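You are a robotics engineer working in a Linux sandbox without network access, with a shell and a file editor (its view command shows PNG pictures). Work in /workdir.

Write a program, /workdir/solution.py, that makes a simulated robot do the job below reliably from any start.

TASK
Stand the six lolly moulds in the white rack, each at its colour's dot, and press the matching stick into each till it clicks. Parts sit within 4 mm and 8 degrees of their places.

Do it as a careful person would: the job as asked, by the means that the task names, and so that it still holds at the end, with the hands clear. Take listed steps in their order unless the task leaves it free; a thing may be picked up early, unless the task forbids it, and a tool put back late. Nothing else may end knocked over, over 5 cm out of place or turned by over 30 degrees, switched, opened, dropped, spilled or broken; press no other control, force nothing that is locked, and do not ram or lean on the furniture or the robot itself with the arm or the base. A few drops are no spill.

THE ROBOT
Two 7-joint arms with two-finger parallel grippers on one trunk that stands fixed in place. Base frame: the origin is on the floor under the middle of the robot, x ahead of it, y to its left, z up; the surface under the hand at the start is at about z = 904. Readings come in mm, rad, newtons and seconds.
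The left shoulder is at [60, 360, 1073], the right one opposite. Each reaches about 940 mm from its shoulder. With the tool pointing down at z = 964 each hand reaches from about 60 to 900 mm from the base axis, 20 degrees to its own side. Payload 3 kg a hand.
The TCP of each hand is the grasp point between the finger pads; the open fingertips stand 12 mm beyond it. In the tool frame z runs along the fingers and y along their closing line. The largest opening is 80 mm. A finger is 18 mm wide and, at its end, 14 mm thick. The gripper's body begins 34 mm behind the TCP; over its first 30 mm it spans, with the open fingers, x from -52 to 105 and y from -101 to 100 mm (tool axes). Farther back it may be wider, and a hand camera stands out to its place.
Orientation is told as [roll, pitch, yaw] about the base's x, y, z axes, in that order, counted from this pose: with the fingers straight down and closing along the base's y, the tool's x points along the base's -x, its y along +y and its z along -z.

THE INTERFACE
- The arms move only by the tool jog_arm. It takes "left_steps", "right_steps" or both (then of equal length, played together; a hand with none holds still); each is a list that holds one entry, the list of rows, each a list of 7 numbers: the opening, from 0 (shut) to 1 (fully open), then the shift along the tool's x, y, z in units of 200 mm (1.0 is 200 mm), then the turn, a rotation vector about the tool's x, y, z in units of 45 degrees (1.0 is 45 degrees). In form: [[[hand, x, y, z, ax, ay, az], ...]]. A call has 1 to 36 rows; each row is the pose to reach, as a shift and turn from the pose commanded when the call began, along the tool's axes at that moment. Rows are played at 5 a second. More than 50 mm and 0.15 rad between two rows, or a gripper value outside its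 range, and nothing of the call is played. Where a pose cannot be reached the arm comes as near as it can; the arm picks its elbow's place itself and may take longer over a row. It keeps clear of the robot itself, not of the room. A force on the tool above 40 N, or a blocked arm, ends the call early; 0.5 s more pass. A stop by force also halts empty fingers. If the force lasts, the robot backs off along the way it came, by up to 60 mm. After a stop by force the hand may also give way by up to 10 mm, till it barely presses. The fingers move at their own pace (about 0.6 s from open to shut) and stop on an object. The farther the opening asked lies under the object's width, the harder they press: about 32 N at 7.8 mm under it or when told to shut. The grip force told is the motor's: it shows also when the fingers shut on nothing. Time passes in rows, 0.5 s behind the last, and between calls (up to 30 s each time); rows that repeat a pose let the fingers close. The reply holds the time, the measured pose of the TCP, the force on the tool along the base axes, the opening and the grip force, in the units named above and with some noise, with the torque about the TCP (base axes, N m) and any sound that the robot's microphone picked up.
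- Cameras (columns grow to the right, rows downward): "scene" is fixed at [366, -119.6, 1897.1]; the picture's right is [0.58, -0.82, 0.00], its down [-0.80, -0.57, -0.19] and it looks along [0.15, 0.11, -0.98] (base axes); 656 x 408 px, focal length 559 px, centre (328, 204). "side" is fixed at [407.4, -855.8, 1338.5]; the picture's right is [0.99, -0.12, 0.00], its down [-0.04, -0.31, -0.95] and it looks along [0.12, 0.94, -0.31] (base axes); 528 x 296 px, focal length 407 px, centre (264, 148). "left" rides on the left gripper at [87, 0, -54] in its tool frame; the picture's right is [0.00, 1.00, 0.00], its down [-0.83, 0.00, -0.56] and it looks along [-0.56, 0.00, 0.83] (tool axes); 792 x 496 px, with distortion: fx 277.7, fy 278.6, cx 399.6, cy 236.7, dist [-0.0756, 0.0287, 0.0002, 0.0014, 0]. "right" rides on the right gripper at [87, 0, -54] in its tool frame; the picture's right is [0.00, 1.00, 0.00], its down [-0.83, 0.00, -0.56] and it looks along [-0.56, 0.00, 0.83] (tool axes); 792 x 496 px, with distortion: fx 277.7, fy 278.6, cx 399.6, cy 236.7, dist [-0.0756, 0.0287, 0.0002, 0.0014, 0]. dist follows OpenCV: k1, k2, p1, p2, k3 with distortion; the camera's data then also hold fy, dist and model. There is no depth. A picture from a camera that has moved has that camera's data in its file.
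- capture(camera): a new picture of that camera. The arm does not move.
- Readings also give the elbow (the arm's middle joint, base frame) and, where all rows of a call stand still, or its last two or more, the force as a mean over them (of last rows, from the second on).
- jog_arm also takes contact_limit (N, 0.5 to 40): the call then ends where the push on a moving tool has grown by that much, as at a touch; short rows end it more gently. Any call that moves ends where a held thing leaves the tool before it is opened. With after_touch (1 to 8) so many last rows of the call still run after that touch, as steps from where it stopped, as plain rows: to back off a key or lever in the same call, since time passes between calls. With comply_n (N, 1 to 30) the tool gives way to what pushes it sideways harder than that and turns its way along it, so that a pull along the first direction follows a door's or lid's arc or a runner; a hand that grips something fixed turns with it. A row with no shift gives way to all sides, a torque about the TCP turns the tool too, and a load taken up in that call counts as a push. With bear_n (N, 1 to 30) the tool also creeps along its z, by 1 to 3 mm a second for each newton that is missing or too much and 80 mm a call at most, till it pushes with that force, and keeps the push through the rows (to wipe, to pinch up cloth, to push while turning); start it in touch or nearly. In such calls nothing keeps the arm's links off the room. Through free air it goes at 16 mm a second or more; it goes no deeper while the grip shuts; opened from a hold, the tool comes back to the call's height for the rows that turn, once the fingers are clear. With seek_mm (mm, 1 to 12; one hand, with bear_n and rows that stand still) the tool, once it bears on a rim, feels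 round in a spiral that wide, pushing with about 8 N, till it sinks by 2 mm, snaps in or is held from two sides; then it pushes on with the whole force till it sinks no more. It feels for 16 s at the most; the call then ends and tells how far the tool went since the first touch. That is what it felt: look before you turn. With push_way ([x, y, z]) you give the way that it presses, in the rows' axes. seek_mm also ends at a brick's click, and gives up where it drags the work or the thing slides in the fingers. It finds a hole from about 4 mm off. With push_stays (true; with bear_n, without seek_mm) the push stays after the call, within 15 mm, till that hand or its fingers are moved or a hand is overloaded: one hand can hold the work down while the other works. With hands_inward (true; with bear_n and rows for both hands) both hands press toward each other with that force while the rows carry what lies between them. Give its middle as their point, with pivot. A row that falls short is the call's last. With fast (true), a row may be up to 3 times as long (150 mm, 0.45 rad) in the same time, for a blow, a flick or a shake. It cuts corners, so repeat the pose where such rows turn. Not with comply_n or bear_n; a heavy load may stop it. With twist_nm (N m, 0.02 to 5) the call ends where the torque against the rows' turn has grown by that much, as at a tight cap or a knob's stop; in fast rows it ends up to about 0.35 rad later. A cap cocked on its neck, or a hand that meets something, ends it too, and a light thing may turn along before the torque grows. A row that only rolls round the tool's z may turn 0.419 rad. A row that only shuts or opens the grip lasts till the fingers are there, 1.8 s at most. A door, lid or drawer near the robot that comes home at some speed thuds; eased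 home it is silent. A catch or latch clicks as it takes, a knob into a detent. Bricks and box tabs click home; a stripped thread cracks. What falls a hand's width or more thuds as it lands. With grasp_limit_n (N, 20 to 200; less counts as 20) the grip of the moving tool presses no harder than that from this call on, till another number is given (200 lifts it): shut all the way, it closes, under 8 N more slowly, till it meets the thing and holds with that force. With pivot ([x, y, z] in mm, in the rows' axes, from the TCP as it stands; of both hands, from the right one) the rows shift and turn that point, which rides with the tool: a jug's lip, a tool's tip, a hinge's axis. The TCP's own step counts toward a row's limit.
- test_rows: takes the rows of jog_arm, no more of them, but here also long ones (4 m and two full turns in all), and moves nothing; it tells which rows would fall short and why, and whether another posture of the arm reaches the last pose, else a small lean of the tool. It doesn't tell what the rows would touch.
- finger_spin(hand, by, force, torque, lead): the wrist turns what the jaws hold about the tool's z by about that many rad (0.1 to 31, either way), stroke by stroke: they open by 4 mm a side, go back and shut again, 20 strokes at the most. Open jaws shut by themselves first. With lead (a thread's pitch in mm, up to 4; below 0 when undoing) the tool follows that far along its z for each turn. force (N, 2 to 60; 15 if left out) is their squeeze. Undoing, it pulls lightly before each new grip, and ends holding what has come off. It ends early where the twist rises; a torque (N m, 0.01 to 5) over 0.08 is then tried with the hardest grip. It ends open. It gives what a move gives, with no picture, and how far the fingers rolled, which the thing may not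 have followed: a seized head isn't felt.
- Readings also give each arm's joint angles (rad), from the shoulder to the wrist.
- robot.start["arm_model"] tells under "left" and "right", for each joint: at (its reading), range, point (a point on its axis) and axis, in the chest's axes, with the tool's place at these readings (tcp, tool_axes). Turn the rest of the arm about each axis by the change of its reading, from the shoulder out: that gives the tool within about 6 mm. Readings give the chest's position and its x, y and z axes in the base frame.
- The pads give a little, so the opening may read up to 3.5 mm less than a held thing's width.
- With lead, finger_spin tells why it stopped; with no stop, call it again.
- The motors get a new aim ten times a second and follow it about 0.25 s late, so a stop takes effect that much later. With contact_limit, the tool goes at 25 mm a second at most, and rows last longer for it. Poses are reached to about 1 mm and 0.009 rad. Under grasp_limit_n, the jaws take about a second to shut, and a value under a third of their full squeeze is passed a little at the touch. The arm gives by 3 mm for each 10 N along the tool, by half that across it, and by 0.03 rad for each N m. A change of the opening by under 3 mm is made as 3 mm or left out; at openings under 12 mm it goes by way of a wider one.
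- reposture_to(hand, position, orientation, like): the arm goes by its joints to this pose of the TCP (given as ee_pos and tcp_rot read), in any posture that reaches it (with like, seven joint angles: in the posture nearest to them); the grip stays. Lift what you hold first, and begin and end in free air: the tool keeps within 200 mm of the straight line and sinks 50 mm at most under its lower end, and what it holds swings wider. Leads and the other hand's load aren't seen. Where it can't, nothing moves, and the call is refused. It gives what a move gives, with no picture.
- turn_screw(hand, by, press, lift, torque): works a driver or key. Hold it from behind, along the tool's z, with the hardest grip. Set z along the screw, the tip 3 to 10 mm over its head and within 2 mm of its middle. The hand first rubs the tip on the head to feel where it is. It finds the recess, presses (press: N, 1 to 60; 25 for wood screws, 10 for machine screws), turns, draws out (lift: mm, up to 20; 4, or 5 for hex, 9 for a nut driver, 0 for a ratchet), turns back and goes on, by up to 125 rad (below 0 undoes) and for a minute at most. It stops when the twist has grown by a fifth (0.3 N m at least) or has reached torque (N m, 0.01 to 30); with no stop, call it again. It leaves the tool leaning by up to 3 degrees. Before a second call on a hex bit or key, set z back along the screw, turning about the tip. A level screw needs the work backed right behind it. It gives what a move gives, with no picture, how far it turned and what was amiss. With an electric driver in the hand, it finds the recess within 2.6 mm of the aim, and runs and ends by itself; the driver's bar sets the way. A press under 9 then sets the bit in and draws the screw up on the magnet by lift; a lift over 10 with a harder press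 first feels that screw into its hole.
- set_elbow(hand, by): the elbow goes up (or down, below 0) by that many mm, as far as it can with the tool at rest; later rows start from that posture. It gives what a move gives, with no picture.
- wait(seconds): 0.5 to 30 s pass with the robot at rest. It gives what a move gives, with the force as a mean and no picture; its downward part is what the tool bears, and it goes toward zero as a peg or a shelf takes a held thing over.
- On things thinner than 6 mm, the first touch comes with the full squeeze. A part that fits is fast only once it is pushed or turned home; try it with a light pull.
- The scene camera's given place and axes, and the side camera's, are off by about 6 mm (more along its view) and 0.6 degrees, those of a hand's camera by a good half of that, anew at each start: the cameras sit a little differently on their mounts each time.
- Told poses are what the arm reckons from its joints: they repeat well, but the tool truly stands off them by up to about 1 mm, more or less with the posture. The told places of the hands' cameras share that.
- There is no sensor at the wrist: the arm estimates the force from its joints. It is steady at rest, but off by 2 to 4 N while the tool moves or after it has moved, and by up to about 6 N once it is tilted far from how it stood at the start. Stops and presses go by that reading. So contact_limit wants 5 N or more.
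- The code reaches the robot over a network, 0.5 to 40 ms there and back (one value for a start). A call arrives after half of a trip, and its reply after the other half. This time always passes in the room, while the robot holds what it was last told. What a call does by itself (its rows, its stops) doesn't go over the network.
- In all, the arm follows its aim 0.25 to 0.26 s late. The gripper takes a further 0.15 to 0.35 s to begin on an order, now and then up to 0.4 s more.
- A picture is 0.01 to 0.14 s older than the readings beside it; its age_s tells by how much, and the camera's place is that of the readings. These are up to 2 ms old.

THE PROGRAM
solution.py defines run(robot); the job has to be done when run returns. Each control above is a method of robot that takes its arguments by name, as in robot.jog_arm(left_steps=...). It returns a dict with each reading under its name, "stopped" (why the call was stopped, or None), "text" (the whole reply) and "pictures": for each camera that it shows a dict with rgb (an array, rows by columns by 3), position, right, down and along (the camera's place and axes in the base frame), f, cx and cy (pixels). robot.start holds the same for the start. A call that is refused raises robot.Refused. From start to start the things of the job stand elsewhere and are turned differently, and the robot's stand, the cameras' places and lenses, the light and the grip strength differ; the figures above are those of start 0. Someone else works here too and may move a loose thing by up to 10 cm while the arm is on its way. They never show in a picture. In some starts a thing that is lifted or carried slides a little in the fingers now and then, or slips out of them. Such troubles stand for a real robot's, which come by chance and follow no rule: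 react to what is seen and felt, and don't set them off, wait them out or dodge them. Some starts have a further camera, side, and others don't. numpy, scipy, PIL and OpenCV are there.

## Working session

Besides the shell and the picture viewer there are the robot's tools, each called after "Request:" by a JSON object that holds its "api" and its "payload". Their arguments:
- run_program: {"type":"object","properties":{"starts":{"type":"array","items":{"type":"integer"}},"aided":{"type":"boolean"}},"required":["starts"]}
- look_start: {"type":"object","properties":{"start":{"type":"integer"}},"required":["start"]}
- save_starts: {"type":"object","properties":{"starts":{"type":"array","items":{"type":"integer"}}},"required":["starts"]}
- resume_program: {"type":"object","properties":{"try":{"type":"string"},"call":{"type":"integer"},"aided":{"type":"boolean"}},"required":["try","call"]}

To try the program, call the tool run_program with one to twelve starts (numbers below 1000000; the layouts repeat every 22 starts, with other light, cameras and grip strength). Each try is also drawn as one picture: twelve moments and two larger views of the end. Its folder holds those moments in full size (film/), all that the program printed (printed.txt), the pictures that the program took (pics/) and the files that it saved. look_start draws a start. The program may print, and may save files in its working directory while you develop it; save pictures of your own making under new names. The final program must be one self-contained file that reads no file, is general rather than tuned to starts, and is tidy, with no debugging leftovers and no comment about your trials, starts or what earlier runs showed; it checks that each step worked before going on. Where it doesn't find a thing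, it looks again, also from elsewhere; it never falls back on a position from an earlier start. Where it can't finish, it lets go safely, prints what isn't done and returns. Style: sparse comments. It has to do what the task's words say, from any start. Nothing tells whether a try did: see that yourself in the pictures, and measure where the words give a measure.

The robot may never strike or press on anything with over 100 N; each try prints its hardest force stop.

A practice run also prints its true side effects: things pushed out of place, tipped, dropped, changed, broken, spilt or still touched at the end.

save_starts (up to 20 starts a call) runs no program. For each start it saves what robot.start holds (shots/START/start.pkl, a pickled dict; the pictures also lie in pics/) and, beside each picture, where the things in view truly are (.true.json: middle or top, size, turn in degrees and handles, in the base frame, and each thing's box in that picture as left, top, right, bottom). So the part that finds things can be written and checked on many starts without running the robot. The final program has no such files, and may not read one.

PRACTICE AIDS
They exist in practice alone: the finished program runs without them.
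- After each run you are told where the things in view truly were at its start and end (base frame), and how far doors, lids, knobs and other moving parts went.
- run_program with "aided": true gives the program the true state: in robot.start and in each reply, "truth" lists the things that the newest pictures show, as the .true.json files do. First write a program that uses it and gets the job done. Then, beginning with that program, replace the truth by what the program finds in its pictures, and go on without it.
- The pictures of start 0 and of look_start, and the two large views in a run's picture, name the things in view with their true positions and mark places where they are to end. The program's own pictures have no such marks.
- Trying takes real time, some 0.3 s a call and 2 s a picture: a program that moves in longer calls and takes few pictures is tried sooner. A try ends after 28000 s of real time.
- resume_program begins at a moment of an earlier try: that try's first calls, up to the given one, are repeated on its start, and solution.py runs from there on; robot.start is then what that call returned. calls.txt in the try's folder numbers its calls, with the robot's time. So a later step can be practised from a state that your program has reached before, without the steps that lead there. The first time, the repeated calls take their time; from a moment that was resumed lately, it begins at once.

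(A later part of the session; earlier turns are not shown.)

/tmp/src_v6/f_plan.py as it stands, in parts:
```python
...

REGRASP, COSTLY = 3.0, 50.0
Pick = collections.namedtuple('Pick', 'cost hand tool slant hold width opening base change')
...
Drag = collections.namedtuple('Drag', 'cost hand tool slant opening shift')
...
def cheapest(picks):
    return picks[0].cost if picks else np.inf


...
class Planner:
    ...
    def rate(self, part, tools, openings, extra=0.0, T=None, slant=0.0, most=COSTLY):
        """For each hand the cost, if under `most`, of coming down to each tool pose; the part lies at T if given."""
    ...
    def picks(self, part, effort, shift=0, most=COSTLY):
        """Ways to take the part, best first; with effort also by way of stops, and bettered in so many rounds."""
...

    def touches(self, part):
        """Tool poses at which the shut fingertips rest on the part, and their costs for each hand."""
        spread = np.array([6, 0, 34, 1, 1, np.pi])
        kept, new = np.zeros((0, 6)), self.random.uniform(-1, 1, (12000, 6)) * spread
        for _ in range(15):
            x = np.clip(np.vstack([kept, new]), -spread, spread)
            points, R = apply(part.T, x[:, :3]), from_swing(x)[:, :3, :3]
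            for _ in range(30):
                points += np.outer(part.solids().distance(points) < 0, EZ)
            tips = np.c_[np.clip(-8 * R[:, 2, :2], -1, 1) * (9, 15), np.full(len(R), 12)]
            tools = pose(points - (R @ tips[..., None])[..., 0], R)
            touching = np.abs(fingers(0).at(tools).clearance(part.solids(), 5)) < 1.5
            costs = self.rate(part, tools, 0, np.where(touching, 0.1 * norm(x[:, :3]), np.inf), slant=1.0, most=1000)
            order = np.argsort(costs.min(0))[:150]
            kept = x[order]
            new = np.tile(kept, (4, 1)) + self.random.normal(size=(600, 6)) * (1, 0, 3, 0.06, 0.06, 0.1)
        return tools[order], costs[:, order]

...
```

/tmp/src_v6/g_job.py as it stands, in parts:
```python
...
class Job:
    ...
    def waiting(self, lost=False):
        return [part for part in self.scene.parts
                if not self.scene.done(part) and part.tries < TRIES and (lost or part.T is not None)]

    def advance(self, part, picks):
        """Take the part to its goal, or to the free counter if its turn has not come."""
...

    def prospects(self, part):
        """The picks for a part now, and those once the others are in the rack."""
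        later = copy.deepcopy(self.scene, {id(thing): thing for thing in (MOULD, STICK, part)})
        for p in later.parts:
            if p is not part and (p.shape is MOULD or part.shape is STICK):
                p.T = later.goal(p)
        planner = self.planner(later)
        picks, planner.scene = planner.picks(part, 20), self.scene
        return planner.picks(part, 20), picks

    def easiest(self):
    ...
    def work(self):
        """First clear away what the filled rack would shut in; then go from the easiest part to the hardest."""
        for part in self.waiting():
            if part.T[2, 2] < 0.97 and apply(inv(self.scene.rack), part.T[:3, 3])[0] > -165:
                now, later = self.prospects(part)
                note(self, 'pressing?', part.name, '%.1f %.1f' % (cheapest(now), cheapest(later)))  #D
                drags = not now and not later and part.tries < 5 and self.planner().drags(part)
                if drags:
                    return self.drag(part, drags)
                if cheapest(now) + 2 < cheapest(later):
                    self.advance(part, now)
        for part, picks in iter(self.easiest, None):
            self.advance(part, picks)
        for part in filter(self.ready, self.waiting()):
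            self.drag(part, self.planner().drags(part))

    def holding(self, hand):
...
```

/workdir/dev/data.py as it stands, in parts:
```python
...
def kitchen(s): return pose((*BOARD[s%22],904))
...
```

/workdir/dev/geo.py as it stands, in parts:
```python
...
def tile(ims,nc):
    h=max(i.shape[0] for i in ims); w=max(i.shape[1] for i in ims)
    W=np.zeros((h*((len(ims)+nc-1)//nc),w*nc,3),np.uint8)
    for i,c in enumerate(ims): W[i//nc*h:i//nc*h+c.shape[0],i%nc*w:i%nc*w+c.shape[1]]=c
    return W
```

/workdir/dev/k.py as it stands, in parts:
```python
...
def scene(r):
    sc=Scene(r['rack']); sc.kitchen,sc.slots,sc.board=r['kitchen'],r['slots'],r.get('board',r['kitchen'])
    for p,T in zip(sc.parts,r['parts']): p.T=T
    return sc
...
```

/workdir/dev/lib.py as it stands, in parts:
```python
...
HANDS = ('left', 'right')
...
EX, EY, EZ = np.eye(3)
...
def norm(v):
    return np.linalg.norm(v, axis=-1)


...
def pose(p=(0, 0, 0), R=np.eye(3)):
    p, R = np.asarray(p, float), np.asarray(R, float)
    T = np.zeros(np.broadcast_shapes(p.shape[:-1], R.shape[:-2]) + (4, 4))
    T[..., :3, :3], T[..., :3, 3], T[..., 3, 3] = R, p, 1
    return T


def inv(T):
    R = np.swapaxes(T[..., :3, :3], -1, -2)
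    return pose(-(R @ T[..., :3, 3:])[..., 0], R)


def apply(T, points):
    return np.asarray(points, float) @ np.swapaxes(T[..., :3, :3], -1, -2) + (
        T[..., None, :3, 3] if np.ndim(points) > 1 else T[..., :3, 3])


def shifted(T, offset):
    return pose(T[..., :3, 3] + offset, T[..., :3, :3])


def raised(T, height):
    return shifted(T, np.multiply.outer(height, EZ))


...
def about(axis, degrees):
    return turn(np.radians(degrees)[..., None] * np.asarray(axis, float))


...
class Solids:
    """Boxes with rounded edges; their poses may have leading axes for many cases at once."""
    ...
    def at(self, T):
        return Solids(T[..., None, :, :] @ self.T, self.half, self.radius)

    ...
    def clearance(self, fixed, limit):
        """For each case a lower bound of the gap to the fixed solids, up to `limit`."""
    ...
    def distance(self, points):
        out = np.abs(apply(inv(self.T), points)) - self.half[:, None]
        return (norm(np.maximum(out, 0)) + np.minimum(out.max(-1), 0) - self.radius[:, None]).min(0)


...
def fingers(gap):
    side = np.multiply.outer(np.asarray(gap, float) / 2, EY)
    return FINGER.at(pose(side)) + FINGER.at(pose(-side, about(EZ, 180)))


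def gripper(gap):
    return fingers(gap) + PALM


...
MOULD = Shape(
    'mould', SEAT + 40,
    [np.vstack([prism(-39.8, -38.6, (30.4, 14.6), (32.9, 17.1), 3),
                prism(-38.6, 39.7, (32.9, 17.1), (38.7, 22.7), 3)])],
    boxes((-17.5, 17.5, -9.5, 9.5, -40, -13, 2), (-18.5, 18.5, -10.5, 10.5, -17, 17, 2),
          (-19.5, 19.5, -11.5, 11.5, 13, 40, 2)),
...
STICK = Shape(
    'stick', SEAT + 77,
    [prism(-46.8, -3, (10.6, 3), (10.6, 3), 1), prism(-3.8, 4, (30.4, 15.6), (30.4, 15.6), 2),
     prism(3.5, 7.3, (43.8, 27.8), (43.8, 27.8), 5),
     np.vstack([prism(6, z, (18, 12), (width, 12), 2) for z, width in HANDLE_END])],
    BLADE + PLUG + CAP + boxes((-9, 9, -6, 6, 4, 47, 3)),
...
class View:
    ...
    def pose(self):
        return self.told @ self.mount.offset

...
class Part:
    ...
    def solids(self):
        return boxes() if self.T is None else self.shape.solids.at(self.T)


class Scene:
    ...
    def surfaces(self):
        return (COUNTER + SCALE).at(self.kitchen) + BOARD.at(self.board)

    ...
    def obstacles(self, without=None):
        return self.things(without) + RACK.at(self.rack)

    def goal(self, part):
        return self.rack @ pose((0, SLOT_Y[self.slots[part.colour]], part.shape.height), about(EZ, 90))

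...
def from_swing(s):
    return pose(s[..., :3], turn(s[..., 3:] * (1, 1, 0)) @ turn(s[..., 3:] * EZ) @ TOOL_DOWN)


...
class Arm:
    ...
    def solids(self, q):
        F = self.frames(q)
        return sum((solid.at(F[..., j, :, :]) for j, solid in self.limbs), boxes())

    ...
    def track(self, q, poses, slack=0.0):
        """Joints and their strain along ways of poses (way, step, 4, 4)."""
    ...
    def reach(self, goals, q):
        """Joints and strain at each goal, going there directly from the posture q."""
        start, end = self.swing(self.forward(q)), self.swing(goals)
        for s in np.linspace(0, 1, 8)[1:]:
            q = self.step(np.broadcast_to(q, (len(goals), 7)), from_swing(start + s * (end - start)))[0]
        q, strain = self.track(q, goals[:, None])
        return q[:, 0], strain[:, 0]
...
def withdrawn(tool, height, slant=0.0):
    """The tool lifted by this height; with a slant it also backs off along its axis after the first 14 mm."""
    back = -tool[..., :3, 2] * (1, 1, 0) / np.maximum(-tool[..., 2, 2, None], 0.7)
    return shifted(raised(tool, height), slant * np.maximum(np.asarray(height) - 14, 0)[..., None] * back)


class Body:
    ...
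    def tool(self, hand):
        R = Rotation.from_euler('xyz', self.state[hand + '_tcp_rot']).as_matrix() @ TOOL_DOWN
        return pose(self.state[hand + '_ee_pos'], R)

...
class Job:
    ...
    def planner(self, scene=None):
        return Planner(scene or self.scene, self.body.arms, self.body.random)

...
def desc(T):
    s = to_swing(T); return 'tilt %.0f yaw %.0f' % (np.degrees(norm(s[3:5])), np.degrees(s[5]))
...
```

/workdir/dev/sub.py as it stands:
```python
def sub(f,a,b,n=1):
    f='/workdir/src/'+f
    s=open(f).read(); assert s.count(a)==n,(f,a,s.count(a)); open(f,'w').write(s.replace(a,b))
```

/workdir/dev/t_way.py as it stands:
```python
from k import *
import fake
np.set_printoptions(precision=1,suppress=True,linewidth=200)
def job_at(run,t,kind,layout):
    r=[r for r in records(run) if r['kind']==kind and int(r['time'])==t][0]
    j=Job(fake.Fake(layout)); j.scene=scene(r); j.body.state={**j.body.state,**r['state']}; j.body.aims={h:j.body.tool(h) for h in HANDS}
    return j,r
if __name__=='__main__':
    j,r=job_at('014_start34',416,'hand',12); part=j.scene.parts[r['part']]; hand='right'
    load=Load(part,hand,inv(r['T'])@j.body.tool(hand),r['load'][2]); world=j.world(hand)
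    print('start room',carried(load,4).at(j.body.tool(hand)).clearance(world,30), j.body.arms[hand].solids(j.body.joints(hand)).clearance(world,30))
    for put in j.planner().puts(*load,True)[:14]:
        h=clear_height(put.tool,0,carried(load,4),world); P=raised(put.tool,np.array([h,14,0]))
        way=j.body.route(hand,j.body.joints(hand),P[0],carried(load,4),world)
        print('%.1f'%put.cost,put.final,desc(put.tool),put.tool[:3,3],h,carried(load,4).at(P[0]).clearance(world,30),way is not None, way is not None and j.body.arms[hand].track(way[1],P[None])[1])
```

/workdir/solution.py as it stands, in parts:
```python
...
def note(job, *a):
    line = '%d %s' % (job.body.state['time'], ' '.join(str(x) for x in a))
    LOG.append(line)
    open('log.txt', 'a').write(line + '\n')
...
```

```bash
cd /workdir/dev; cat > t_cost.py <<'E'
import glob,re
rows=[]
for f in sorted(glob.glob('/workdir/runs/0[12]*/log.txt')):
    run=f.split('/')[-2]
    if run[:3]<'013': continue
    L=[l for l in open(f) if not l.startswith('    ')]
    for i,l in enumerate(L):
        m=re.match(r'(\d+) take (\w+ \w+) (\w+) cost ([\d.]+) (.*)',l)
        if m and float(m[4])>13:
            nxt=[]
            for x in L[i+1:i+9]:
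                if ' take ' in x or 'survey' in x: break
                if 'gap' in x or 'TROUBLE' in x or ' put ' in x: nxt.append(' '.join(x.split()[1:])[:40])
            rows.append((float(m[4]),run,m[2],' '.join(m[5].split()),nxt))
for r in sorted(rows): print(*r)
E
python t_cost.py | cut -c1-230
```

```text
13.1 014_start23 orange stick tilt 30 yaw 102 [ 23.5 -13.5 5.3] w 3.9 op 25 ['gap 4.2', 'put stop cost 15.6 tilt 30 yaw 134 [379.']
13.1 022_start36 green stick tilt 12 yaw -2 [ 2. -21.4 5.3] w 3.9 op 18 ['gap 4.0', 'put stop cost 6.6 tilt 11 yaw -9 [ 329.2']
13.1 023_start49 red stick tilt 14 yaw -6 [10. 21.2 5.3] w 3.9 op 17 ['gap 3.9', 'put stop cost 8.2 tilt 13 yaw 0 [ 429. -']
13.2 014_start31 green stick tilt 53 yaw -143 [21. 17.7 5.3] w 3.9 op 21 ['gap 3.8', 'put stop cost 16.1 tilt 53 yaw -140 [ 37']
13.2 022_start41 green stick tilt 8 yaw -4 [ -9.4 -21.6 5.3] w 3.9 op 17 ['gap 3.8', 'put stop cost 6.6 tilt 11 yaw 0 [430.4 -']
13.4 014_start23 orange stick tilt 26 yaw 58 [25.2 13.1 5.3] w 3.9 op 22 ['gap 3.9', 'put stop cost 15.5 tilt 28 yaw 66 [379.9']
13.4 014_start34 orange stick tilt 35 yaw 43 [ 21.1 -16.1 5.3] w 3.9 op 22 ['gap 10.9', 'put stop cost 15.7 tilt 36 yaw -63 [ 329']
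13.4 014_start34 orange stick tilt 59 yaw 125 [ 21.4 -16.8 5.3] w 3.9 op 20 ['gap 3.9', 'put stop cost 6.9 tilt 34 yaw -123 [ 329']
13.4 022_start27 green mould tilt 40 yaw -134 [ 0. -11.6 -29.9] w 39.0 op 65 ['gap 33.4', 'TROUBLE the left hand did not arrive: st']
13.4 023_start51 orange stick tilt 1 yaw 86 [ 0. 3.5 -23.7] w 10.6 op 24 ['gap 9.8', 'put stop cost 6.6 tilt 1 yaw -140 [379.7']
13.5 014_start36 green stick tilt 13 yaw 0 [ 3.4 -21.3 5.3] w 3.9 op 19 ['gap 4.0', 'put stop cost 6.6 tilt 13 yaw 121 [329.5']
13.6 027_start16 blue stick tilt 14 yaw 8 [ 3.4 -21.1 5.3] w 3.9 op 17 ['gap 4.1', 'put stop cost 6.7 tilt 14 yaw -61 [379.8']
13.6 029_start1031 orange mould tilt 32 yaw 128 [ 0. -13.2 -27.3] w 39.0 op 62 ['gap 34.0', 'put stop cost 7.8 tilt 31 yaw -9 [ 430.1']
13.7 013_start29 yellow mould tilt 44 yaw 84 [ 0. 0. 21.] w 23.0 op 54 ['gap 21.3', 'put stop cost 7.3 tilt 19 yaw 161 [409.9']
13.7 014_start39 yellow mould tilt 10 yaw 163 [ 0. -13.7 3.1] w 39.0 op 66 ['gap 36.0', 'put stop cost 7.5 tilt 6 yaw -37 [ 350.4']
13.7 022_start41 orange mould tilt 11 yaw -94 [ 0. -12.6 -13.2] w 39.0 op 68 ['gap 35.4', 'put stop cost 7.6 tilt 9 yaw 91 [430.4 -']
13.8 013_start31 red stick tilt 13 yaw -2 [ 0. -21.5 5.3] w 3.9 op 19 ['gap 3.8', 'put stop cost 8.7 tilt 13 yaw -121 [379.']
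13.8 014_start23 orange stick tilt 29 yaw 59 [22.8 15.4 5.3] w 3.9 op 21 ['gap 4.5', 'put stop cost 15.6 tilt 31 yaw 67 [379.9']
13.8 014_start34 yellow stick tilt 37 yaw -62 [ 21.6 -16.6 5.3] w 3.9 op 21 ['gap 10.9', 'put stop cost 8.3 tilt 61 yaw 52 [ 329.2']
13.8 024_start52 orange stick tilt 18 yaw 50 [-10.6 -20.9 5.3] w 3.9 op 22 ['gap 3.8', 'put stop cost 6.7 tilt 13 yaw 71 [330.1 ']
13.9 023_start51 yellow mould tilt 25 yaw 91 [-12.6 0. 21. ] w 23.0 op 59 ['gap 21.4', 'put stop cost 3.6 tilt 45 yaw -139 [379.']
13.9 029_start1031 yellow mould tilt 38 yaw 81 [ 0. 13.6 19.7] w 39.0 op 58 ['gap 40.3', 'put stop cost 7.8 tilt 27 yaw 98 [430.4 ']
14.0 014_start30 orange stick tilt 16 yaw 41 [-13.1 -20.8 5.3] w 3.9 op 20 ['gap 4.0', 'put stop cost 6.7 tilt 14 yaw -29 [330.4']
14.0 026_start61 yellow mould tilt 13 yaw 167 [ 0. -14.5 3.8] w 39.0 op 64 ['gap 36.7', 'put stop cost 7.6 tilt 9 yaw -99 [380.5 ']
14.1 023_start44 orange stick tilt 2 yaw 94 [ 0. -8.7 -23.2] w 10.6 op 25 ['gap 9.9', 'put stop cost 6.6 tilt 2 yaw -140 [329.9']
14.1 023_start48 red stick tilt 14 yaw -11 [-13.1 -21.6 5.3] w 3.9 op 18 ['gap 3.8', 'put stop cost 8.7 tilt 13 yaw -121 [379.']
14.1 027_start8 orange stick tilt 16 yaw 50 [-13.6 -20.7 5.3] w 3.9 op 23 ['gap 3.6', 'put stop cost 6.7 tilt 17 yaw -29 [329.7']
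14.2 014_start31 green stick tilt 23 yaw 52 [23.9 11.8 5.3] w 3.9 op 21 ['gap 10.5', 'put stop cost 15.6 tilt 30 yaw 42 [379. ']
14.2 027_start9 red stick tilt 14 yaw -7 [-11.7 -21.4 5.3] w 3.9 op 20 ['TROUBLE the red stick is not where it wa']
14.3 013_start28 green stick tilt 3 yaw 18 [ 0. -21.5 5.3] w 3.9 op 20 ['gap 3.9', 'TROUBLE the left hand did not arrive: st']
14.3 023_start44 red stick tilt 13 yaw 10 [-10.1 21.6 5.3] w 3.9 op 18 ['gap 3.8', 'put stop cost 9.4 tilt 14 yaw 129 [329.9']
14.3 029_start1031 green stick tilt 7 yaw -0 [-11.8 -21.6 5.3] w 3.9 op 20 ['gap 4.1', 'put stop cost 6.7 tilt 10 yaw -1 [430.4 ']
14.4 014_start31 orange mould tilt 5 yaw 75 [ 0. -10.2 -8.9] w 39.0 op 73 ['gap 34.4', 'put stop cost 7.6 tilt 4 yaw 31 [349.1 -']
14.6 022_start34 orange stick tilt 76 yaw 174 [28. 6. 5.3] w 3.9 op 16 ['gap 4.4', 'put stop cost 6.7 tilt 19 yaw -28 [ 329.']
14.6 027_start16 red stick tilt 12 yaw 11 [-0.3 21.8 5.3] w 3.9 op 17 ['gap 4.1', 'put stop cost 8.0 tilt 13 yaw -20 [379.5']
14.8 026_start60 blue stick tilt 10 yaw 1 [ 0.5 20.6 5.3] w 3.9 op 23 ['gap 3.8', 'put stop cost 6.7 tilt 14 yaw -70 [ 380.']
14.9 020_start28 orange mould tilt 16 yaw -180 DRAG [ 0.1 -140. -0. ] op 0 []
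14.9 027_start9 orange mould tilt 18 yaw 73 [ 0. -13. 8.3] w 39.0 op 74 ['gap 35.9', 'put stop cost 7.6 tilt 14 yaw -28 [350.5', 'put stop cost 7.6 tilt 15 yaw -29 [350.5']
15.0 013_start29 orange stick tilt 18 yaw -5 [12. 20.5 5.3] w 3.9 op 18 ['gap 3.9', 'put stop cost 6.2 tilt 12 yaw -90 [380.1']
15.1 024_start53 orange stick tilt 5 yaw 54 [-4.2 21.4 5.3] w 3.9 op 17 ['gap 3.9', 'put stop cost 5.8 tilt 11 yaw -69 [349.6']
15.2 024_start53 red stick tilt 12 yaw -13 [ 0. -21.5 5.3] w 3.9 op 16 ['gap 3.7', 'put stop cost 10.2 tilt 12 yaw 130 [379.']
15.3 013_start31 orange mould tilt 12 yaw 71 [ 0. -8.5 5. ] w 39.0 op 76 ['gap 35.7', 'put stop cost 4.8 tilt 13 yaw 20 [349.3 ']
15.3 022_start41 yellow mould tilt 34 yaw 79 [ 0. 11.2 5.4] w 39.0 op 59 ['gap 40.0', 'put stop cost 7.9 tilt 34 yaw 84 [ 430.6']
15.4 013_start34 orange stick tilt 39 yaw 141 [ 0. 0. -38.] w 3.0 op 15 ['gap 2.9', 'put stop cost 13.9 tilt 39 yaw 90 [ 329.']
15.4 021_start28 orange mould tilt 19 yaw -179 DRAG [ -0.1 -140. -0. ] op 0 []
15.5 024_start53 orange mould tilt 36 yaw 135 [ 0. -12.1 -12.1] w 39.0 op 69 ['gap 35.7', 'put stop cost 8.1 tilt 36 yaw 120 [349.8']
15.6 014_start23 orange stick tilt 6 yaw -140 [ 5. 0. 28.] w 12.0 op 24 ['gap 11.4', 'put stop cost 15.3 tilt 6 yaw -30 [379.8']
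15.6 014_start23 orange stick tilt 6 yaw -20 [ 5. 0. 28.] w 12.0 op 24 ['gap 11.4', 'put stop cost 15.3 tilt 6 yaw -30 [379.8']
15.6 014_start31 green stick tilt 6 yaw -40 [ 5. 0. 28.] w 12.0 op 24 ['gap 11.1', 'put stop cost 15.3 tilt 6 yaw -40 [ 379.']
15.6 014_start31 green stick tilt 6 yaw -40 [ 5. 0. 28.] w 12.0 op 24 ['gap 11.1', 'put stop cost 15.3 tilt 6 yaw -40 [ 379.']
15.7 014_start28 green stick tilt 5 yaw 13 [ 0.1 -21.6 5.3] w 3.9 op 18 ['gap 3.9', 'put stop cost 6.6 tilt 10 yaw -10 [ 330.']
15.7 014_start31 red stick tilt 15 yaw -11 [ 0.7 -21.6 5.3] w 3.9 op 18 ['gap 3.8', 'TROUBLE the right hand did not arrive: s']
15.7 014_start34 yellow stick tilt 6 yaw -91 [ 5. 0. 28.] w 12.0 op 24 ['gap 11.4', 'put stop cost 15.3 tilt 6 yaw 40 [329.1 ']
15.7 026_start79 yellow mould tilt 42 yaw 81 [16. 0. 26.5] w 23.0 op 53 ['gap 22.0', 'put stop cost 3.9 tilt 55 yaw 99 [380.6 ']
16.1 022_start28 green stick tilt 12 yaw -5 [ -6.9 -20.7 5.3] w 3.9 op 21 ['gap 3.9', 'TROUBLE the left hand did not arrive: st']
16.2 023_start46 red stick tilt 14 yaw -4 [ -1.2 -20.8 5.3] w 3.9 op 19 ['gap 4.0', 'put stop cost 9.6 tilt 14 yaw -10 [ 329.']
16.3 023_start46 orange stick tilt 14 yaw 55 [ -0.2 -21.6 5.3] w 3.9 op 17 ['gap 4.0', 'put stop cost 6.6 tilt 12 yaw -10 [ 329.']
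16.5 026_start60 red stick tilt 13 yaw 11 [ -0.3 -21.6 5.3] w 3.9 op 16 ['gap 3.8', 'put stop cost 9.5 tilt 13 yaw -20 [379.4']
16.5 026_start62 red stick tilt 17 yaw 6 [-12.8 21.5 5.3] w 3.9 op 20 ['gap 3.9', 'put stop cost 9.7 tilt 16 yaw 19 [ 379.8']
16.6 022_start28 orange stick tilt 13 yaw 27 [ 11.1 -21.2 5.3] w 3.9 op 17 ['gap 3.9', 'put stop cost 6.6 tilt 10 yaw -10 [ 330.']
16.9 014_start23 orange stick tilt 37 yaw -84 [21.2 14.8 5.3] w 3.9 op 27 ['gap 5.1', 'put stop cost 15.5 tilt 23 yaw -87 [379.']
16.9 014_start34 orange stick tilt 19 yaw 71 [19.7 13.9 5.3] w 3.9 op 27 ['gap 4.4', 'put stop cost 15.5 tilt 26 yaw -142 [329']
17.0 014_start33 yellow mould tilt 31 yaw -176 [ 0. -13.9 17. ] w 39.0 op 56 ['gap 38.4', 'put stop cost 7.8 tilt 29 yaw -47 [350.6']
17.0 014_start33 yellow mould tilt 34 yaw -169 [ 0. -15.1 28.9] w 39.0 op 59 ['TROUBLE the fingers met something on the', 'TROUBLE the right hand did not arrive: N', 'TROUBLE the right hand did not arrive: N', 'TROUBLE the right h
17.0 024_start59 orange stick tilt 8 yaw 4 [-10.8 -21.3 5.3] w 3.9 op 24 ['gap 3.8', 'put stop cost 6.6 tilt 12 yaw -0 [ 379.9']
17.2 027_start9 red stick tilt 11 yaw -10 [ 6.3 -21.7 5.3] w 3.9 op 17 ['gap 3.9', 'put stop cost 10.6 tilt 12 yaw 130 [380.']
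17.3 022_start34 orange stick tilt 39 yaw 141 [ 0. 0. -38.] w 3.0 op 15 ['gap 2.9', 'put stop cost 15.8 tilt 39 yaw 100 [328.']
17.3 024_start55 yellow mould tilt 28 yaw -177 [ 0. -13. 3.7] w 39.0 op 56 ['gap 37.0', 'put stop cost 7.8 tilt 27 yaw -0 [ 349.9']
17.6 027_start9 orange stick tilt 9 yaw 25 [ 11.1 -20.6 5.3] w 3.9 op 32 ['gap 4.2', 'put stop cost 6.7 tilt 16 yaw 128 [380.1']
17.7 014_start31 orange stick tilt 9 yaw 27 [ 9.5 -20.7 5.3] w 3.9 op 30 ['gap 3.8', 'put stop cost 6.7 tilt 15 yaw -21 [379. ']
17.9 024_start53 purple stick tilt 25 yaw -6 [-28.3 -3.1 5.3] w 3.9 op 21 ['gap 3.7', 'put stop cost 10.1 tilt 21 yaw -11 [ 379']
18.3 022_start23 orange stick tilt 36 yaw -109 [-23.9 -16.9 5.3] w 3.9 op 30 ['gap 3.9', 'put stop cost 15.5 tilt 24 yaw 40 [380. ']
19.8 026_start61 orange stick tilt 8 yaw 85 [ 21. -19.8 5.3] w 3.9 op 27 ['gap 3.8', 'put stop cost 5.8 tilt 12 yaw 128 [365.5']
20.5 013_start28 orange stick tilt 5 yaw -3 [ 0. -21.5 5.3] w 3.9 op 30 ['gap 3.9', 'put stop cost 6.3 tilt 12 yaw 121 [300.4']
20.7 014_start23 yellow mould tilt 32 yaw -126 [ 0. -15.5 -36.3] w 39.0 op 55 ['gap 32.7', 'put stop cost 7.8 tilt 31 yaw -80 [379.9']
23.3 022_start23 yellow mould tilt 33 yaw -127 [ 0. -15.6 -36.5] w 39.0 op 55 ['gap 32.7', 'put stop cost 7.8 tilt 31 yaw -90 [380.2']
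24.6 014_start39 orange stick tilt 8 yaw 87 [ 22. -18.6 5.3] w 3.9 op 28 ['gap 3.7', 'put stop cost 5.8 tilt 13 yaw -121 [380.']
28.2 023_start49 yellow mould tilt 29 yaw 37 [ 0. -13.6 -40. ] w 39.0 op 56 ['gap 32.7', 'put stop cost 7.8 tilt 29 yaw 129 [414. ']
39.2 029_start1017 yellow mould tilt 31 yaw 34 [ 0. -15.2 -39.2] w 39.0 op 66 ['gap 0.0', 'TROUBLE the fingers missed the yellow mo']
126.2 023_start49 yellow mould tilt 38 yaw 89 DRAG [ -6.5 -24.1 -0. ] op 0 []
127.6 029_start1017 yellow mould tilt 38 yaw 90 DRAG [ -6.5 -24.1 -0. ] op 0 []
```

```bash
cd /workdir; cp -r src /tmp/src_v6b; cat dev/sub.py; python - <<'E'
import re
p='/workdir/src/f_plan.py'; s=open(p).read()
i=s.index('    def touches(self, part):')
s=s[:i]+'''    def drag(self, part, shift):
        """The best way to rest the shut fingertips on the part and draw it along by the shift."""
        spread = np.array([6, 0, 34, 1, 1, np.pi])
        kept, new = np.zeros((0, 6)), self.random.uniform(-1, 1, (12000, 6)) * spread
        for _ in range(15):
            x = np.clip(np.vstack([kept, new]), -spread, spread)
            points, R = apply(part.T, x[:, :3]), from_swing(x)[:, :3, :3]
            for _ in range(30):
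                points += np.outer(part.solids().distance(points) < 0, EZ)
            tips = np.c_[np.clip(-8 * R[:, 2, :2], -1, 1) * (9, 15), np.full(len(R), 12)]
            tools = pose(points - (R @ tips[..., None])[..., 0], R)
            touching = np.abs(fingers(0).at(tools).clearance(part.solids(), 5)) < 1.5
            costs = self.rate(part, tools, 0, np.where(touching, 0.1 * norm(x[:, :3]), np.inf), slant=1.0, most=1000)
            some = np.argsort(costs.min(0))[:370]
            way = shifted(tools[some], np.linspace(shift / 4, shift, 4)[:, None])
            costs = costs[:, some] + self.rate(part, way, 0, slant=1.0, most=1000).max(1)
            order = np.argsort(costs.min(0))[:100]
            kept = x[some[order]]
            new = np.tile(kept, (4, 1)) + self.random.normal(size=(400, 6)) * (1, 0, 3, 0.06, 0.06, 0.1)
        cost = costs[:, order[0]]
        return Drag(cost.min(), HANDS[cost.argmin()], tools[some[order[0]]], 1.0, 0.0, shift)

    def drags(self, part, later, most):
        """Ways to draw the part to where the planner `later` can take it for less than `most`, best first."""
        headings = about(EZ, np.arange(0, 360, 15)) @ self.scene.kitchen[:3, 0]
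        shifts = np.multiply.outer([25, 50, 80, 130, 200, 270], headings).reshape(-1, 3)
        ways = raised(shifted(part.T, shifts[:, None] * np.linspace(0, 1, 12)[:, None]), 3)
        sunk = -part.shape.solids.at(ways).clearance(self.scene.obstacles(part) + self.scene.surfaces(), 0).min(1)
        costs, taking = 0.03 * norm(shifts) + 3 * sunk, np.full(len(shifts), 400.0)
        some = np.flatnonzero(sunk < 6)
        for effort, count in ((3, 14), (20, 8)):
            for k in some:
                taking[k] = min(taking[k], cheapest(later.picks(part, effort, shifts[k], 400)))
            some = some[np.argsort((costs + taking)[some])[:count]]
        drags = {k: self.drag(part, shifts[k]) for k in some if taking[k] < most}
        return sorted((drag._replace(cost=drag.cost / 2 + costs[k] + taking[k])
                       for k, drag in drags.items() if drag.cost < 1.5 * COSTLY), key=lambda drag: drag.cost)
'''
open(p,'w').write(s)
E
bash dev/build.sh; cd dev; cat > t_dr4.py <<'E'
from t_way import *
import time,copy
run=sys.argv[1]; t=int(sys.argv[2]); k=int(sys.argv[3]); lay=int(sys.argv[4])
j,r=job_at(run,t,'survey',lay)
sc=j.scene; part=sc.parts[k]
later = copy.deepcopy(sc, {id(thing): thing for thing in (MOULD, STICK, part)})
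for p in later.parts:
    if p is not part and (p.shape is MOULD or part.shape is STICK): p.T = later.goal(p)
pl=j.planner(); la=j.planner(later)
od=pl.drag
def spy(part,shift):
    d=od(part,shift); print('  drag',shift,'%.1f'%d.cost,d.hand,desc(d.tool),(inv(part.T)@d.tool)[:3,3],flush=True); return d
pl.drag=spy
t0=time.time(); D=pl.drags(part,la,np.inf); print(time.time()-t0)
for d in D: print('%.1f'%d.cost,d.shift,desc(d.tool))
E
export OMP_NUM_THREADS=1; python t_dr4.py 029_start1017 31 2 5 > /tmp/o1 & python t_dr4.py 029_start1017 489 2 5 > /tmp/o2; wait; cat /tmp/o1 /tmp/o2
```

```text
def sub(f,a,b,n=1):
    f='/workdir/src/'+f
    s=open(f).read(); assert s.count(a)==n,(f,a,s.count(a)); open(f,'w').write(s.replace(a,b))
  drag [ -0.1 -50.   -0. ] 73.2 right tilt 44 yaw -107 [ 14.6 -28.1 -32.2]
  drag [ 20.6 -77.3  -0. ] 67.5 right tilt 44 yaw -108 [ 13.5 -27.6 -33.3]
  drag [ 12.9 -48.3  -0. ] 56.4 right tilt 44 yaw -107 [ 11.4 -27.8 -32.2]
  drag [ -0.1 -80.   -0. ] 59.8 right tilt 37 yaw 95 [ -2.1 -29.9 -23.9]
  drag [ -0. -25.  -0.] 23.7 right tilt 46 yaw -108 [ 16.1 -27.7 -33.6]
  drag [ -6.5 -24.1  -0. ] 46.8 right tilt 46 yaw -105 [ 17.1 -28.  -33.3]
  drag [  6.4 -24.2  -0. ] 77.9 right tilt 37 yaw 91 [ -0.2 -29.8 -27.5]
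  drag [21.7 12.5 -0. ] 869.7 right tilt 47 yaw -123 [  1.2 -29.8 -35.9]
222.9089639186859
41.9 [ -0. -25.  -0.] tilt 46 yaw -108
53.4 [ 12.9 -48.3  -0. ] tilt 44 yaw -107
55.2 [ -0.1 -80.   -0. ] tilt 37 yaw 95
57.4 [ -0.1 -50.   -0. ] tilt 44 yaw -107
57.9 [ 20.6 -77.3  -0. ] tilt 44 yaw -108
59.3 [ -6.5 -24.1  -0. ] tilt 46 yaw -105
  drag [-13.  -48.3  -0. ] 103.3 right tilt 48 yaw 14 [ -8.3 -30.6 -29. ]
  drag [-20.8 -77.2  -0. ] 106.4 right tilt 48 yaw 14 [ -8.  -30.6 -29. ]
  drag [  -0.3 -200.    -0. ] 105.6 right tilt 46 yaw 8 [ -6.6 -30.6 -28.8]
  drag [ -0.1 -80.   -0. ] 55.3 right tilt 47 yaw 13 [ -7.7 -30.6 -28.8]
  drag [  -0.3 -270.    -0. ] 437.4 right tilt 38 yaw 78 [  0.4 -30.1 -31.1]
  drag [  -0.2 -130.    -0. ] 136.6 right tilt 46 yaw 12 [ -4.5 -30.4 -28.1]
  drag [ -0.1 -50.   -0. ] 62.2 right tilt 47 yaw 14 [ -8.1 -30.5 -28.6]
  drag [-17.7 -17.7  -0. ] 117.5 right tilt 47 yaw 16 [ -8.4 -30.5 -28.8]
235.85732316970825
128.1 [ -0.1 -80.   -0. ] tilt 47 yaw 13
141.6 [ -0.1 -50.   -0. ] tilt 47 yaw 14
```

```bash
cd /workdir/dev; cat > t_dr5.py <<'E'
from t_way import *
import time,copy
run=sys.argv[1]; t=int(sys.argv[2]); k=int(sys.argv[3]); lay=int(sys.argv[4])
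j,r=job_at(run,t,'survey',lay)
sc=j.scene; part=sc.parts[k]
pl=j.planner()
ob=sc.obstacles(part)
names=['toaster','lever','knob','kettle','jug','jugh','mug','timer','teapot','spout','teah','packet','wall','cupb','shelf','shelf2','holdS','holdM']+[p.name for p in sc.parts if p is not part for _ in p.solids().half]+['rack0','rack1']
def which(S,ob,lim):
    c=[S.clearance(Solids(ob.T[i:i+1],ob.half[i:i+1],ob.radius[i:i+1]),lim).min() for i in range(len(ob.half))]
    i=int(np.argmin(c)); n=[S.__class__(S.T[...,m:m+1,:,:],S.half[m:m+1],S.radius[m:m+1]).clearance(ob,lim).min() for m in range(len(S.half))]
    return '%s/%d %.1f'%(names[i] if len(ob.half)==len(names) else i,np.argmin(n),c[i])
def explain(hand,T,op=0,slant=1.0):
    arm=j.body.arms[hand]; way=withdrawn(T[None,None],np.array([70,14,0]),slant)
    q,s=arm.track(arm.reach(way[:,0],arm.rest)[0],way)
    return 'surf %s hand %s rooms %s strain %s arm %s'%(which(gripper(op).at(T),sc.surfaces(),9),which(gripper(op).at(withdrawn(T,np.array([0,14,32,55,80]),slant)),ob,12),gripper(op).at(withdrawn(T,np.array([0,14,32,55,80]),slant)).clearance(ob,12),s[0],which(arm.solids(q),ob,25))
for dy in (-50,-80):
    sh=sc.kitchen[:3,:3]@np.array([0,dy,0.]); t0=time.time()
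    d=pl.drag(part,sh); print(dy,'%.1f'%d.cost,desc(d.tool),d.tool[:3,2].round(2),time.time()-t0)
    for s in np.linspace(0,1,5): T=shifted(d.tool,s*sh); print('   ',pl.rate(part,T[None],0,slant=1.0,most=1000)[1],explain('right',T))
E
export OMP_NUM_THREADS=1; python t_dr5.py 029_start1017 31 2 5 > /tmp/o1 & python t_dr5.py 029_start1017 489 2 5 > /tmp/o2; wait; cat /tmp/o1 /tmp/o2
```

```text
-50 96.7 tilt 44 yaw -108 [ 0.4  0.6 -0.7] 12.235863208770752
    [26.6] surf 0/0 9.0 hand holdM/7 0.6 rooms [ 0.6  2.7 12.  12.  12. ] strain [0.6 1.8 1.8] arm purple stick/1 -0.6
    [24.9] surf 0/0 9.0 hand holdM/7 0.6 rooms [ 0.6 12.  12.  12.  12. ] strain [0.5 1.4 1.3] arm purple stick/1 5.2
    [23.8] surf 0/0 9.0 hand holdM/7 0.6 rooms [ 0.6 12.  12.  12.  12. ] strain [0.4 1.  1. ] arm purple stick/1 10.0
    [23.1] surf 0/0 9.0 hand holdM/7 0.6 rooms [ 0.6 12.   5.5  5.5 12. ] strain [0.3 0.8 0.7] arm purple stick/1 14.2
    [66.7] surf 0/0 9.0 hand blue mould/7 -3.7 rooms [ 0.6 10.4 -3.7 -2.5 12. ] strain [0.2 0.6 0.5] arm purple stick/1 17.9
-80 65.0 tilt 37 yaw 94 [ 0.5  0.4 -0.8] 10.20473837852478
    [15.2] surf 2/6 1.3 hand holdM/6 2.9 rooms [ 2.9  6.3 11.1 11.1 12. ] strain [0.  0.9 0.9] arm green stick/1 2.8
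    [45.2] surf 2/6 1.3 hand holdM/6 -1.5 rooms [-1.5  8.3  0.3  0.3 12. ] strain [0.  0.4 0.4] arm purple stick/1 8.8
    [45.8] surf 2/6 1.3 hand blue mould/8 -1.6 rooms [-1.5  4.8 -1.6 -0.  12. ] strain [0.  0.2 0.2] arm purple stick/1 13.6
    [45.1] surf 2/6 1.3 hand blue mould/8 -1.6 rooms [-1.5  1.5 -1.6  0.1 12. ] strain [0.  0.1 0.1] arm purple stick/1 17.5
    [46.7] surf 2/6 1.3 hand red mould/8 -1.8 rooms [-1.5  1.5 -1.8  0.1 12. ] strain [0. 0. 0.] arm purple stick/1 20.8
-50 70.8 tilt 48 yaw 15 [ 0.3  0.7 -0.7] 13.261188507080078
    [46.5] surf 0/6 -0.3 hand holdM/8 1.9 rooms [ 1.9  2.9 12.   9.5 10.4] strain [0.  0.8 0.9] arm orange mould/1 -5.4
    [20.9] surf 0/6 -0.3 hand holdM/8 1.9 rooms [ 1.9 10.4 12.   9.4 10.3] strain [0.  0.6 0.6] arm orange mould/1 -2.5
    [19.9] surf 0/6 -0.3 hand holdM/8 1.9 rooms [ 1.9 10.4 12.   9.4 10.3] strain [0.  0.4 0.4] arm orange mould/1 1.6
    [19.] surf 0/6 -0.3 hand holdM/8 1.9 rooms [ 1.9 10.4 12.   9.4 10.3] strain [0.  0.3 0.3] arm orange mould/1 6.8
    [18.4] surf 0/6 -0.3 hand holdM/8 1.9 rooms [ 1.9 10.4 12.  12.  12. ] strain [0.  0.2 0.2] arm green mould/1 12.5
-80 65.8 tilt 48 yaw 15 [ 0.4  0.7 -0.7] 11.638981103897095
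    [48.1] surf 2/8 0.2 hand toaster/6 1.7 rooms [ 1.7  1.7 12.   8.3  9.1] strain [0.  0.8 0.8] arm orange mould/1 -5.9
    [14.3] surf 2/8 0.2 hand holdM/8 2.3 rooms [ 2.3 10.4 12.   8.3  9.1] strain [0.  0.4 0.5] arm orange mould/1 -1.0
    [12.8] surf 2/8 0.2 hand holdM/8 2.3 rooms [ 2.3 10.4 12.   8.2  9.1] strain [0.  0.2 0.3] arm orange mould/1 6.8
    [12.3] surf 2/8 0.2 hand holdM/8 2.3 rooms [ 2.3 10.4 12.  12.  12. ] strain [0.  0.1 0.1] arm green mould/1 9.5
    [12.2] surf 2/8 0.2 hand holdM/8 2.3 rooms [ 2.3 10.4 12.  12.  10.2] strain [0.  0.1 0.1] arm green mould/1 9.0
```

```bash
cd /workdir/dev; python - <<'E'
from sub import sub
sub('f_plan.py',"REGRASP, COSTLY = 3.0, 50.0","REGRASP, AWKWARD, COSTLY = 3.0, 26.0, 50.0")
sub('f_plan.py',"((3, 14), (20, 8))","((3, 12), (20, 6))")
sub('g_job.py','''    def prospects(self, part):
        """The picks for a part now, and those once the others are in the rack."""
        later = copy.deepcopy(self.scene, {id(thing): thing for thing in (MOULD, STICK, part)})
        for p in later.parts:
            if p is not part and (p.shape is MOULD or part.shape is STICK):
                p.T = later.goal(p)
        planner = self.planner(later)
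        picks, planner.scene = planner.picks(part, 20), self.scene
        return planner.picks(part, 20), picks
''','''    def foresight(self, part):
        """A planner for the time when the other parts are in the rack."""
        later = copy.deepcopy(self.scene, {id(thing): thing for thing in (MOULD, STICK, part)})
        for p in later.parts:
            if p is not part and (p.shape is MOULD or part.shape is STICK):
                p.T = later.goal(p)
        return self.planner(later)

    def eased(self, part, cost, later):
        """Whether a part that is awkward to take has been drawn to a better place."""
        drags = cost > AWKWARD and part.tries < 7 and self.planner().drags(part, later, min(cost - 5, COSTLY))
        if drags:
            self.drag(part, drags)
        return bool(drags)
''')
sub('g_job.py','''                now, later = self.prospects(part)
                note(self, 'pressing?', part.name, '%.1f %.1f' % (cheapest(now), cheapest(later)))  #D
                drags = not now and not later and part.tries < 5 and self.planner().drags(part)
                if drags:
                    return self.drag(part, drags)
                if cheapest(now) + 2 < cheapest(later):
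                    self.advance(part, now)
        for part, picks in iter(self.easiest, None):
            self.advance(part, picks)
        for part in filter(self.ready, self.waiting()):
            self.drag(part, self.planner().drags(part))
''','''                now, later = self.planner(), self.foresight(part)
                then, now.tables = cheapest(later.picks(part, 20)), later.tables
                picks = now.picks(part, 20)
                note(self, 'pressing?', part.name, '%.1f %.1f' % (cheapest(picks), then))  #D
                if self.eased(part, min(cheapest(picks), then), later):
                    return
                if cheapest(picks) + 2 < then and cheapest(picks) < AWKWARD + 0.2 * then:
                    self.advance(part, picks)
        for part, picks in iter(self.easiest, None):
            if self.eased(part, cheapest(picks), self.planner()):
                return
            self.advance(part, picks)
        for part in filter(self.ready, self.waiting()):
            self.drag(part, self.planner().drags(part, self.planner(), np.inf))
''')
E
cd ..; bash dev/build.sh; bash dev/build.sh dev; grep -n "def work" -A24 solution.py
```

```text
1731:    def work(self):
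1732-        """First clear away what the filled rack would shut in; then go from the easiest part to the hardest."""
1733-        for part in self.waiting():
1734-            if part.T[2, 2] < 0.97 and apply(inv(self.scene.rack), part.T[:3, 3])[0] > -165:
1735-                now, later = self.planner(), self.foresight(part)
1736-                then, now.tables = cheapest(later.picks(part, 20)), later.tables
1737-                picks = now.picks(part, 20)
1738-                note(self, 'pressing?', part.name, '%.1f %.1f' % (cheapest(picks), then))  #D
1739-                if self.eased(part, min(cheapest(picks), then), later):
1740-                    return
1741-                if cheapest(picks) + 2 < then and cheapest(picks) < AWKWARD + 0.2 * then:
1742-                    self.advance(part, picks)
1743-        for part, picks in iter(self.easiest, None):
1744-            if self.eased(part, cheapest(picks), self.planner()):
1745-                return
1746-            self.advance(part, picks)
1747-        for part in filter(self.ready, self.waiting()):
1748-            self.drag(part, self.planner().drags(part, self.planner(), np.inf))
1749-
1750-    def holding(self, hand):
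1751-        if self.load and self.load.hand == hand:
1752-            self.body.grip(hand, 0)
1753-            return self.body.gap(hand) > 1.5
1754-        return False
1755-
```

```bash
cd /workdir/dev; python - <<'E'
from sub import sub
sub('g_job.py',"if cheapest(picks) + 2 < then and cheapest(picks) < AWKWARD + 0.2 * then:","if cheapest(picks) + 2 < then:")
E
cd ..; bash dev/build.sh; bash dev/build.sh dev
```

```text
(no output)
```

Request:
{"api": "run_program", "payload": {"starts": [1017,49], "aided": true}}

```text
start 1017: the program ran to its end; ended at 899 s after 355 calls; force stops 0; side effects: none; picture: runs/030_start1017/film.png
truly, at the start (base frame, mm): red lolly mould middle [813.0, -172.0, 954.0], turned -90.0 degrees; orange lolly mould middle [841.0, -387.0, 922.0], turned -86.0 degrees; yellow lolly mould middle [878.0, 78.0, 914.0], turned 150.0 degrees; green lolly mould middle [813.0, -226.0, 954.0], turned -90.0 degrees; blue lolly mould middle [813.0, -118.0, 954.0], turned -90.0 degrees; purple lolly mould middle [907.0, -60.0, 922.0], turned 177.0 degrees; red lolly stick middle [632.0, -233.0, 929.0], turned 179.0 degrees; orange lolly stick middle [517.0, 72.0, 919.0], turned 128.0 degrees; yellow lolly stick middle [584.0, -280.0, 965.0], turned -90.0 degrees; green lolly stick middle [584.0, -64.0, 965.0], turned -90.0 degrees; blue lolly stick middle [584.0, -172.0, 965.0], turned -90.0 degrees; purple lolly stick middle [584.0, -118.0, 965.0], turned -90.0 degrees; toaster lever middle [711.0, 180.0, 1030.0], slid to -0.0 (shut 0.0, open 76.0); toaster browning dial middle [602.0, 150.0, 942.0], turned to 100.0 degrees (shut 0.0, open 250.0); toaster cancel button middle [605.0, 210.0, 942.0], slid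 to -0.0 (shut 0.0, open 2.0); toaster middle [742.0, 180.0, 999.0], turned -90.0 degrees
truly, at the end (base frame, mm): red lolly mould middle [706.0, -17.0, 961.0], turned -90.0 degrees; orange lolly mould middle [704.0, -71.0, 961.0], turned -91.0 degrees; yellow lolly mould middle [705.0, -126.0, 961.0], turned 90.0 degrees; green lolly mould middle [703.0, -181.0, 961.0], turned 89.0 degrees; blue lolly mould middle [703.0, -234.0, 961.0], turned 89.0 degrees; purple lolly mould middle [703.0, -288.0, 961.0], turned -90.0 degrees; red lolly stick middle [706.0, -18.0, 998.0], turned 90.0 degrees; orange lolly stick middle [704.0, -72.0, 998.0], turned 90.0 degrees; yellow lolly stick middle [705.0, -126.0, 998.0], turned -90.0 degrees; green lolly stick middle [703.0, -180.0, 998.0], turned -91.0 degrees; blue lolly stick middle [703.0, -233.0, 998.0], turned -90.0 degrees; purple lolly stick middle [703.0, -288.0, 999.0], turned -90.0 degrees; kitchen scale tare button middle [569.0, -526.0, 923.0], slid to -0.0 (shut 0.0, open 2.0); kettle switch middle [623.0, 403.0, 942.0], turned to 0.0 degrees (shut 0.0, open 14.0); kettle lid middle [721.0, 455.0, 1119.0], turned to -0.0 degrees (shut 0.0, open 82.0); mug middle [605.0, -650.0, 951.0], turned -110.0 degrees
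truly, parts that move: toaster lever slides from 0 (shut) to 76 (open) mm: -0 at the start, -0 to -0 on the way, -0 at the end; toaster browning dial turns from 0 (shut) to 250 (open) degrees: 100 at the start, 100 to 100 on the way, 100 at the end; toaster cancel button slides from 0 (shut) to 2 (open) mm: -0 at the start, -0 to -0 on the way, -0 at the end; kitchen scale tare button slides from 0 (shut) to 2 (open) mm: -0 at the start, -0 to -0 on the way, -0 at the end; kettle switch turns from 0 (shut) to 14 (open) degrees: 0 at the start, 0 to 0 on the way, 0 at the end; kettle lid turns from 0 (shut) to 82 (open) degrees: -0 at the start, -0 to -0 on the way, -0 at the end; dial turns from 0 (shut) to 355 (open) degrees: 0 at the start, 0 to 0 on the way, 0 at the end
Looking again, since the fingers met something on the way to the yellow mould.
Looking again, since the right hand did not arrive.
All six moulds stand in the rack with their sticks in.
sim 899 real 2171 cpu 582

start 49: the program ran to its end; ended at 940 s after 377 calls; force stops 0; side effects: none; picture: runs/030_start49/film.png
truly, at the start (base frame, mm): red lolly mould middle [813.0, -172.0, 954.0], turned -90.0 degrees; orange lolly mould middle [841.0, -387.0, 922.0], turned -86.0 degrees; yellow lolly mould middle [878.0, 77.0, 914.0], turned 150.0 degrees; green lolly mould middle [813.0, -226.0, 954.0], turned -90.0 degrees; blue lolly mould middle [813.0, -118.0, 954.0], turned -90.0 degrees; purple lolly mould middle [907.0, -60.0, 922.0], turned 177.0 degrees; red lolly stick middle [632.0, -233.0, 929.0], turned 179.0 degrees; orange lolly stick middle [517.0, 72.0, 919.0], turned 128.0 degrees; yellow lolly stick middle [584.0, -280.0, 965.0], turned -90.0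 degrees; green lolly stick middle [584.0, -64.0, 965.0], turned -90.0 degrees; blue lolly stick middle [584.0, -172.0, 965.0], turned -90.0 degrees; purple lolly stick middle [584.0, -118.0, 965.0], turned -90.0 degrees; toaster lever middle [711.0, 180.0, 1030.0], slid to -0.0 (shut 0.0, open 76.0); toaster browning dial middle [602.0, 150.0, 942.0], turned to 100.0 degrees (shut 0.0, open 250.0); kitchen scale tare button middle [569.0, -526.0, 923.0], slid to -0.0 (shut 0.0, open 2.0); kitchen scale middle [660.0, -480.0, 913.0], turned -96.0 degrees
truly, at the end (base frame, mm): red lolly mould middle [705.0, -19.0, 961.0], turned 89.0 degrees; orange lolly mould middle [705.0, -73.0, 961.0], turned -91.0 degrees; yellow lolly mould middle [705.0, -127.0, 961.0], turned 89.0 degrees; green lolly mould middle [704.0, -181.0, 961.0], turned 90.0 degrees; blue lolly mould middle [704.0, -235.0, 961.0], turned 89.0 degrees; purple lolly mould middle [703.0, -289.0, 961.0], turned -90.0 degrees; red lolly stick middle [706.0, -20.0, 998.0], turned 89.0 degrees; orange lolly stick middle [705.0, -73.0, 998.0], turned 89.0 degrees; yellow lolly stick middle [705.0, -127.0, 998.0], turned -91.0 degrees; green lolly stick middle [704.0, -180.0, 999.0], turned -90.0 degrees; blue lolly stick middle [703.0, -235.0, 999.0], turned -90.0 degrees; purple lolly stick middle [703.0, -289.0, 998.0], turned -90.0 degrees; kitchen scale tare button middle [569.0, -526.0, 923.0], slid to -0.0 (shut 0.0, open 2.0); kettle switch middle [624.0, 402.0, 942.0], turned to 0.0 degrees (shut 0.0, open 14.0); kettle lid middle [721.0, 454.0, 1119.0], turned to -0.0 degrees (shut 0.0, open 82.0); mug middle [605.0, -650.0, 951.0], turned -110.0 degrees
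truly, parts that move: toaster lever slides from 0 (shut) to 76 (open) mm: -0 at the start, -0 to -0 on the way, -0 at the end; toaster browning dial turns from 0 (shut) to 250 (open) degrees: 100 at the start, 100 to 100 on the way, 100 at the end; kitchen scale tare button slides from 0 (shut) to 2 (open) mm: -0 at the start, -0 to -0 on the way, -0 at the end; toaster cancel button slides from 0 (shut) to 2 (open) mm: -0 at the start, -0 to -0 on the way, -0 at the end; kettle switch turns from 0 (shut) to 14 (open) degrees: 0 at the start, 0 to 0 on the way, 0 at the end; kettle lid turns from 0 (shut) to 82 (open) degrees: -0 at the start, -0 to -0 on the way, -0 at the end; dial turns from 0 (shut) to 355 (open) degrees: 0 at the start, 0 to 0 on the way, 0 at the end
Looking again, since the right hand did not arrive.
Looking again, since the right hand did not arrive.
Looking again, since there is no free way with the orange mould.
Looking again, since the yellow mould does not show in the hand.
All six moulds stand in the rack with their sticks in.
sim 940 real 2000 cpu 417
```

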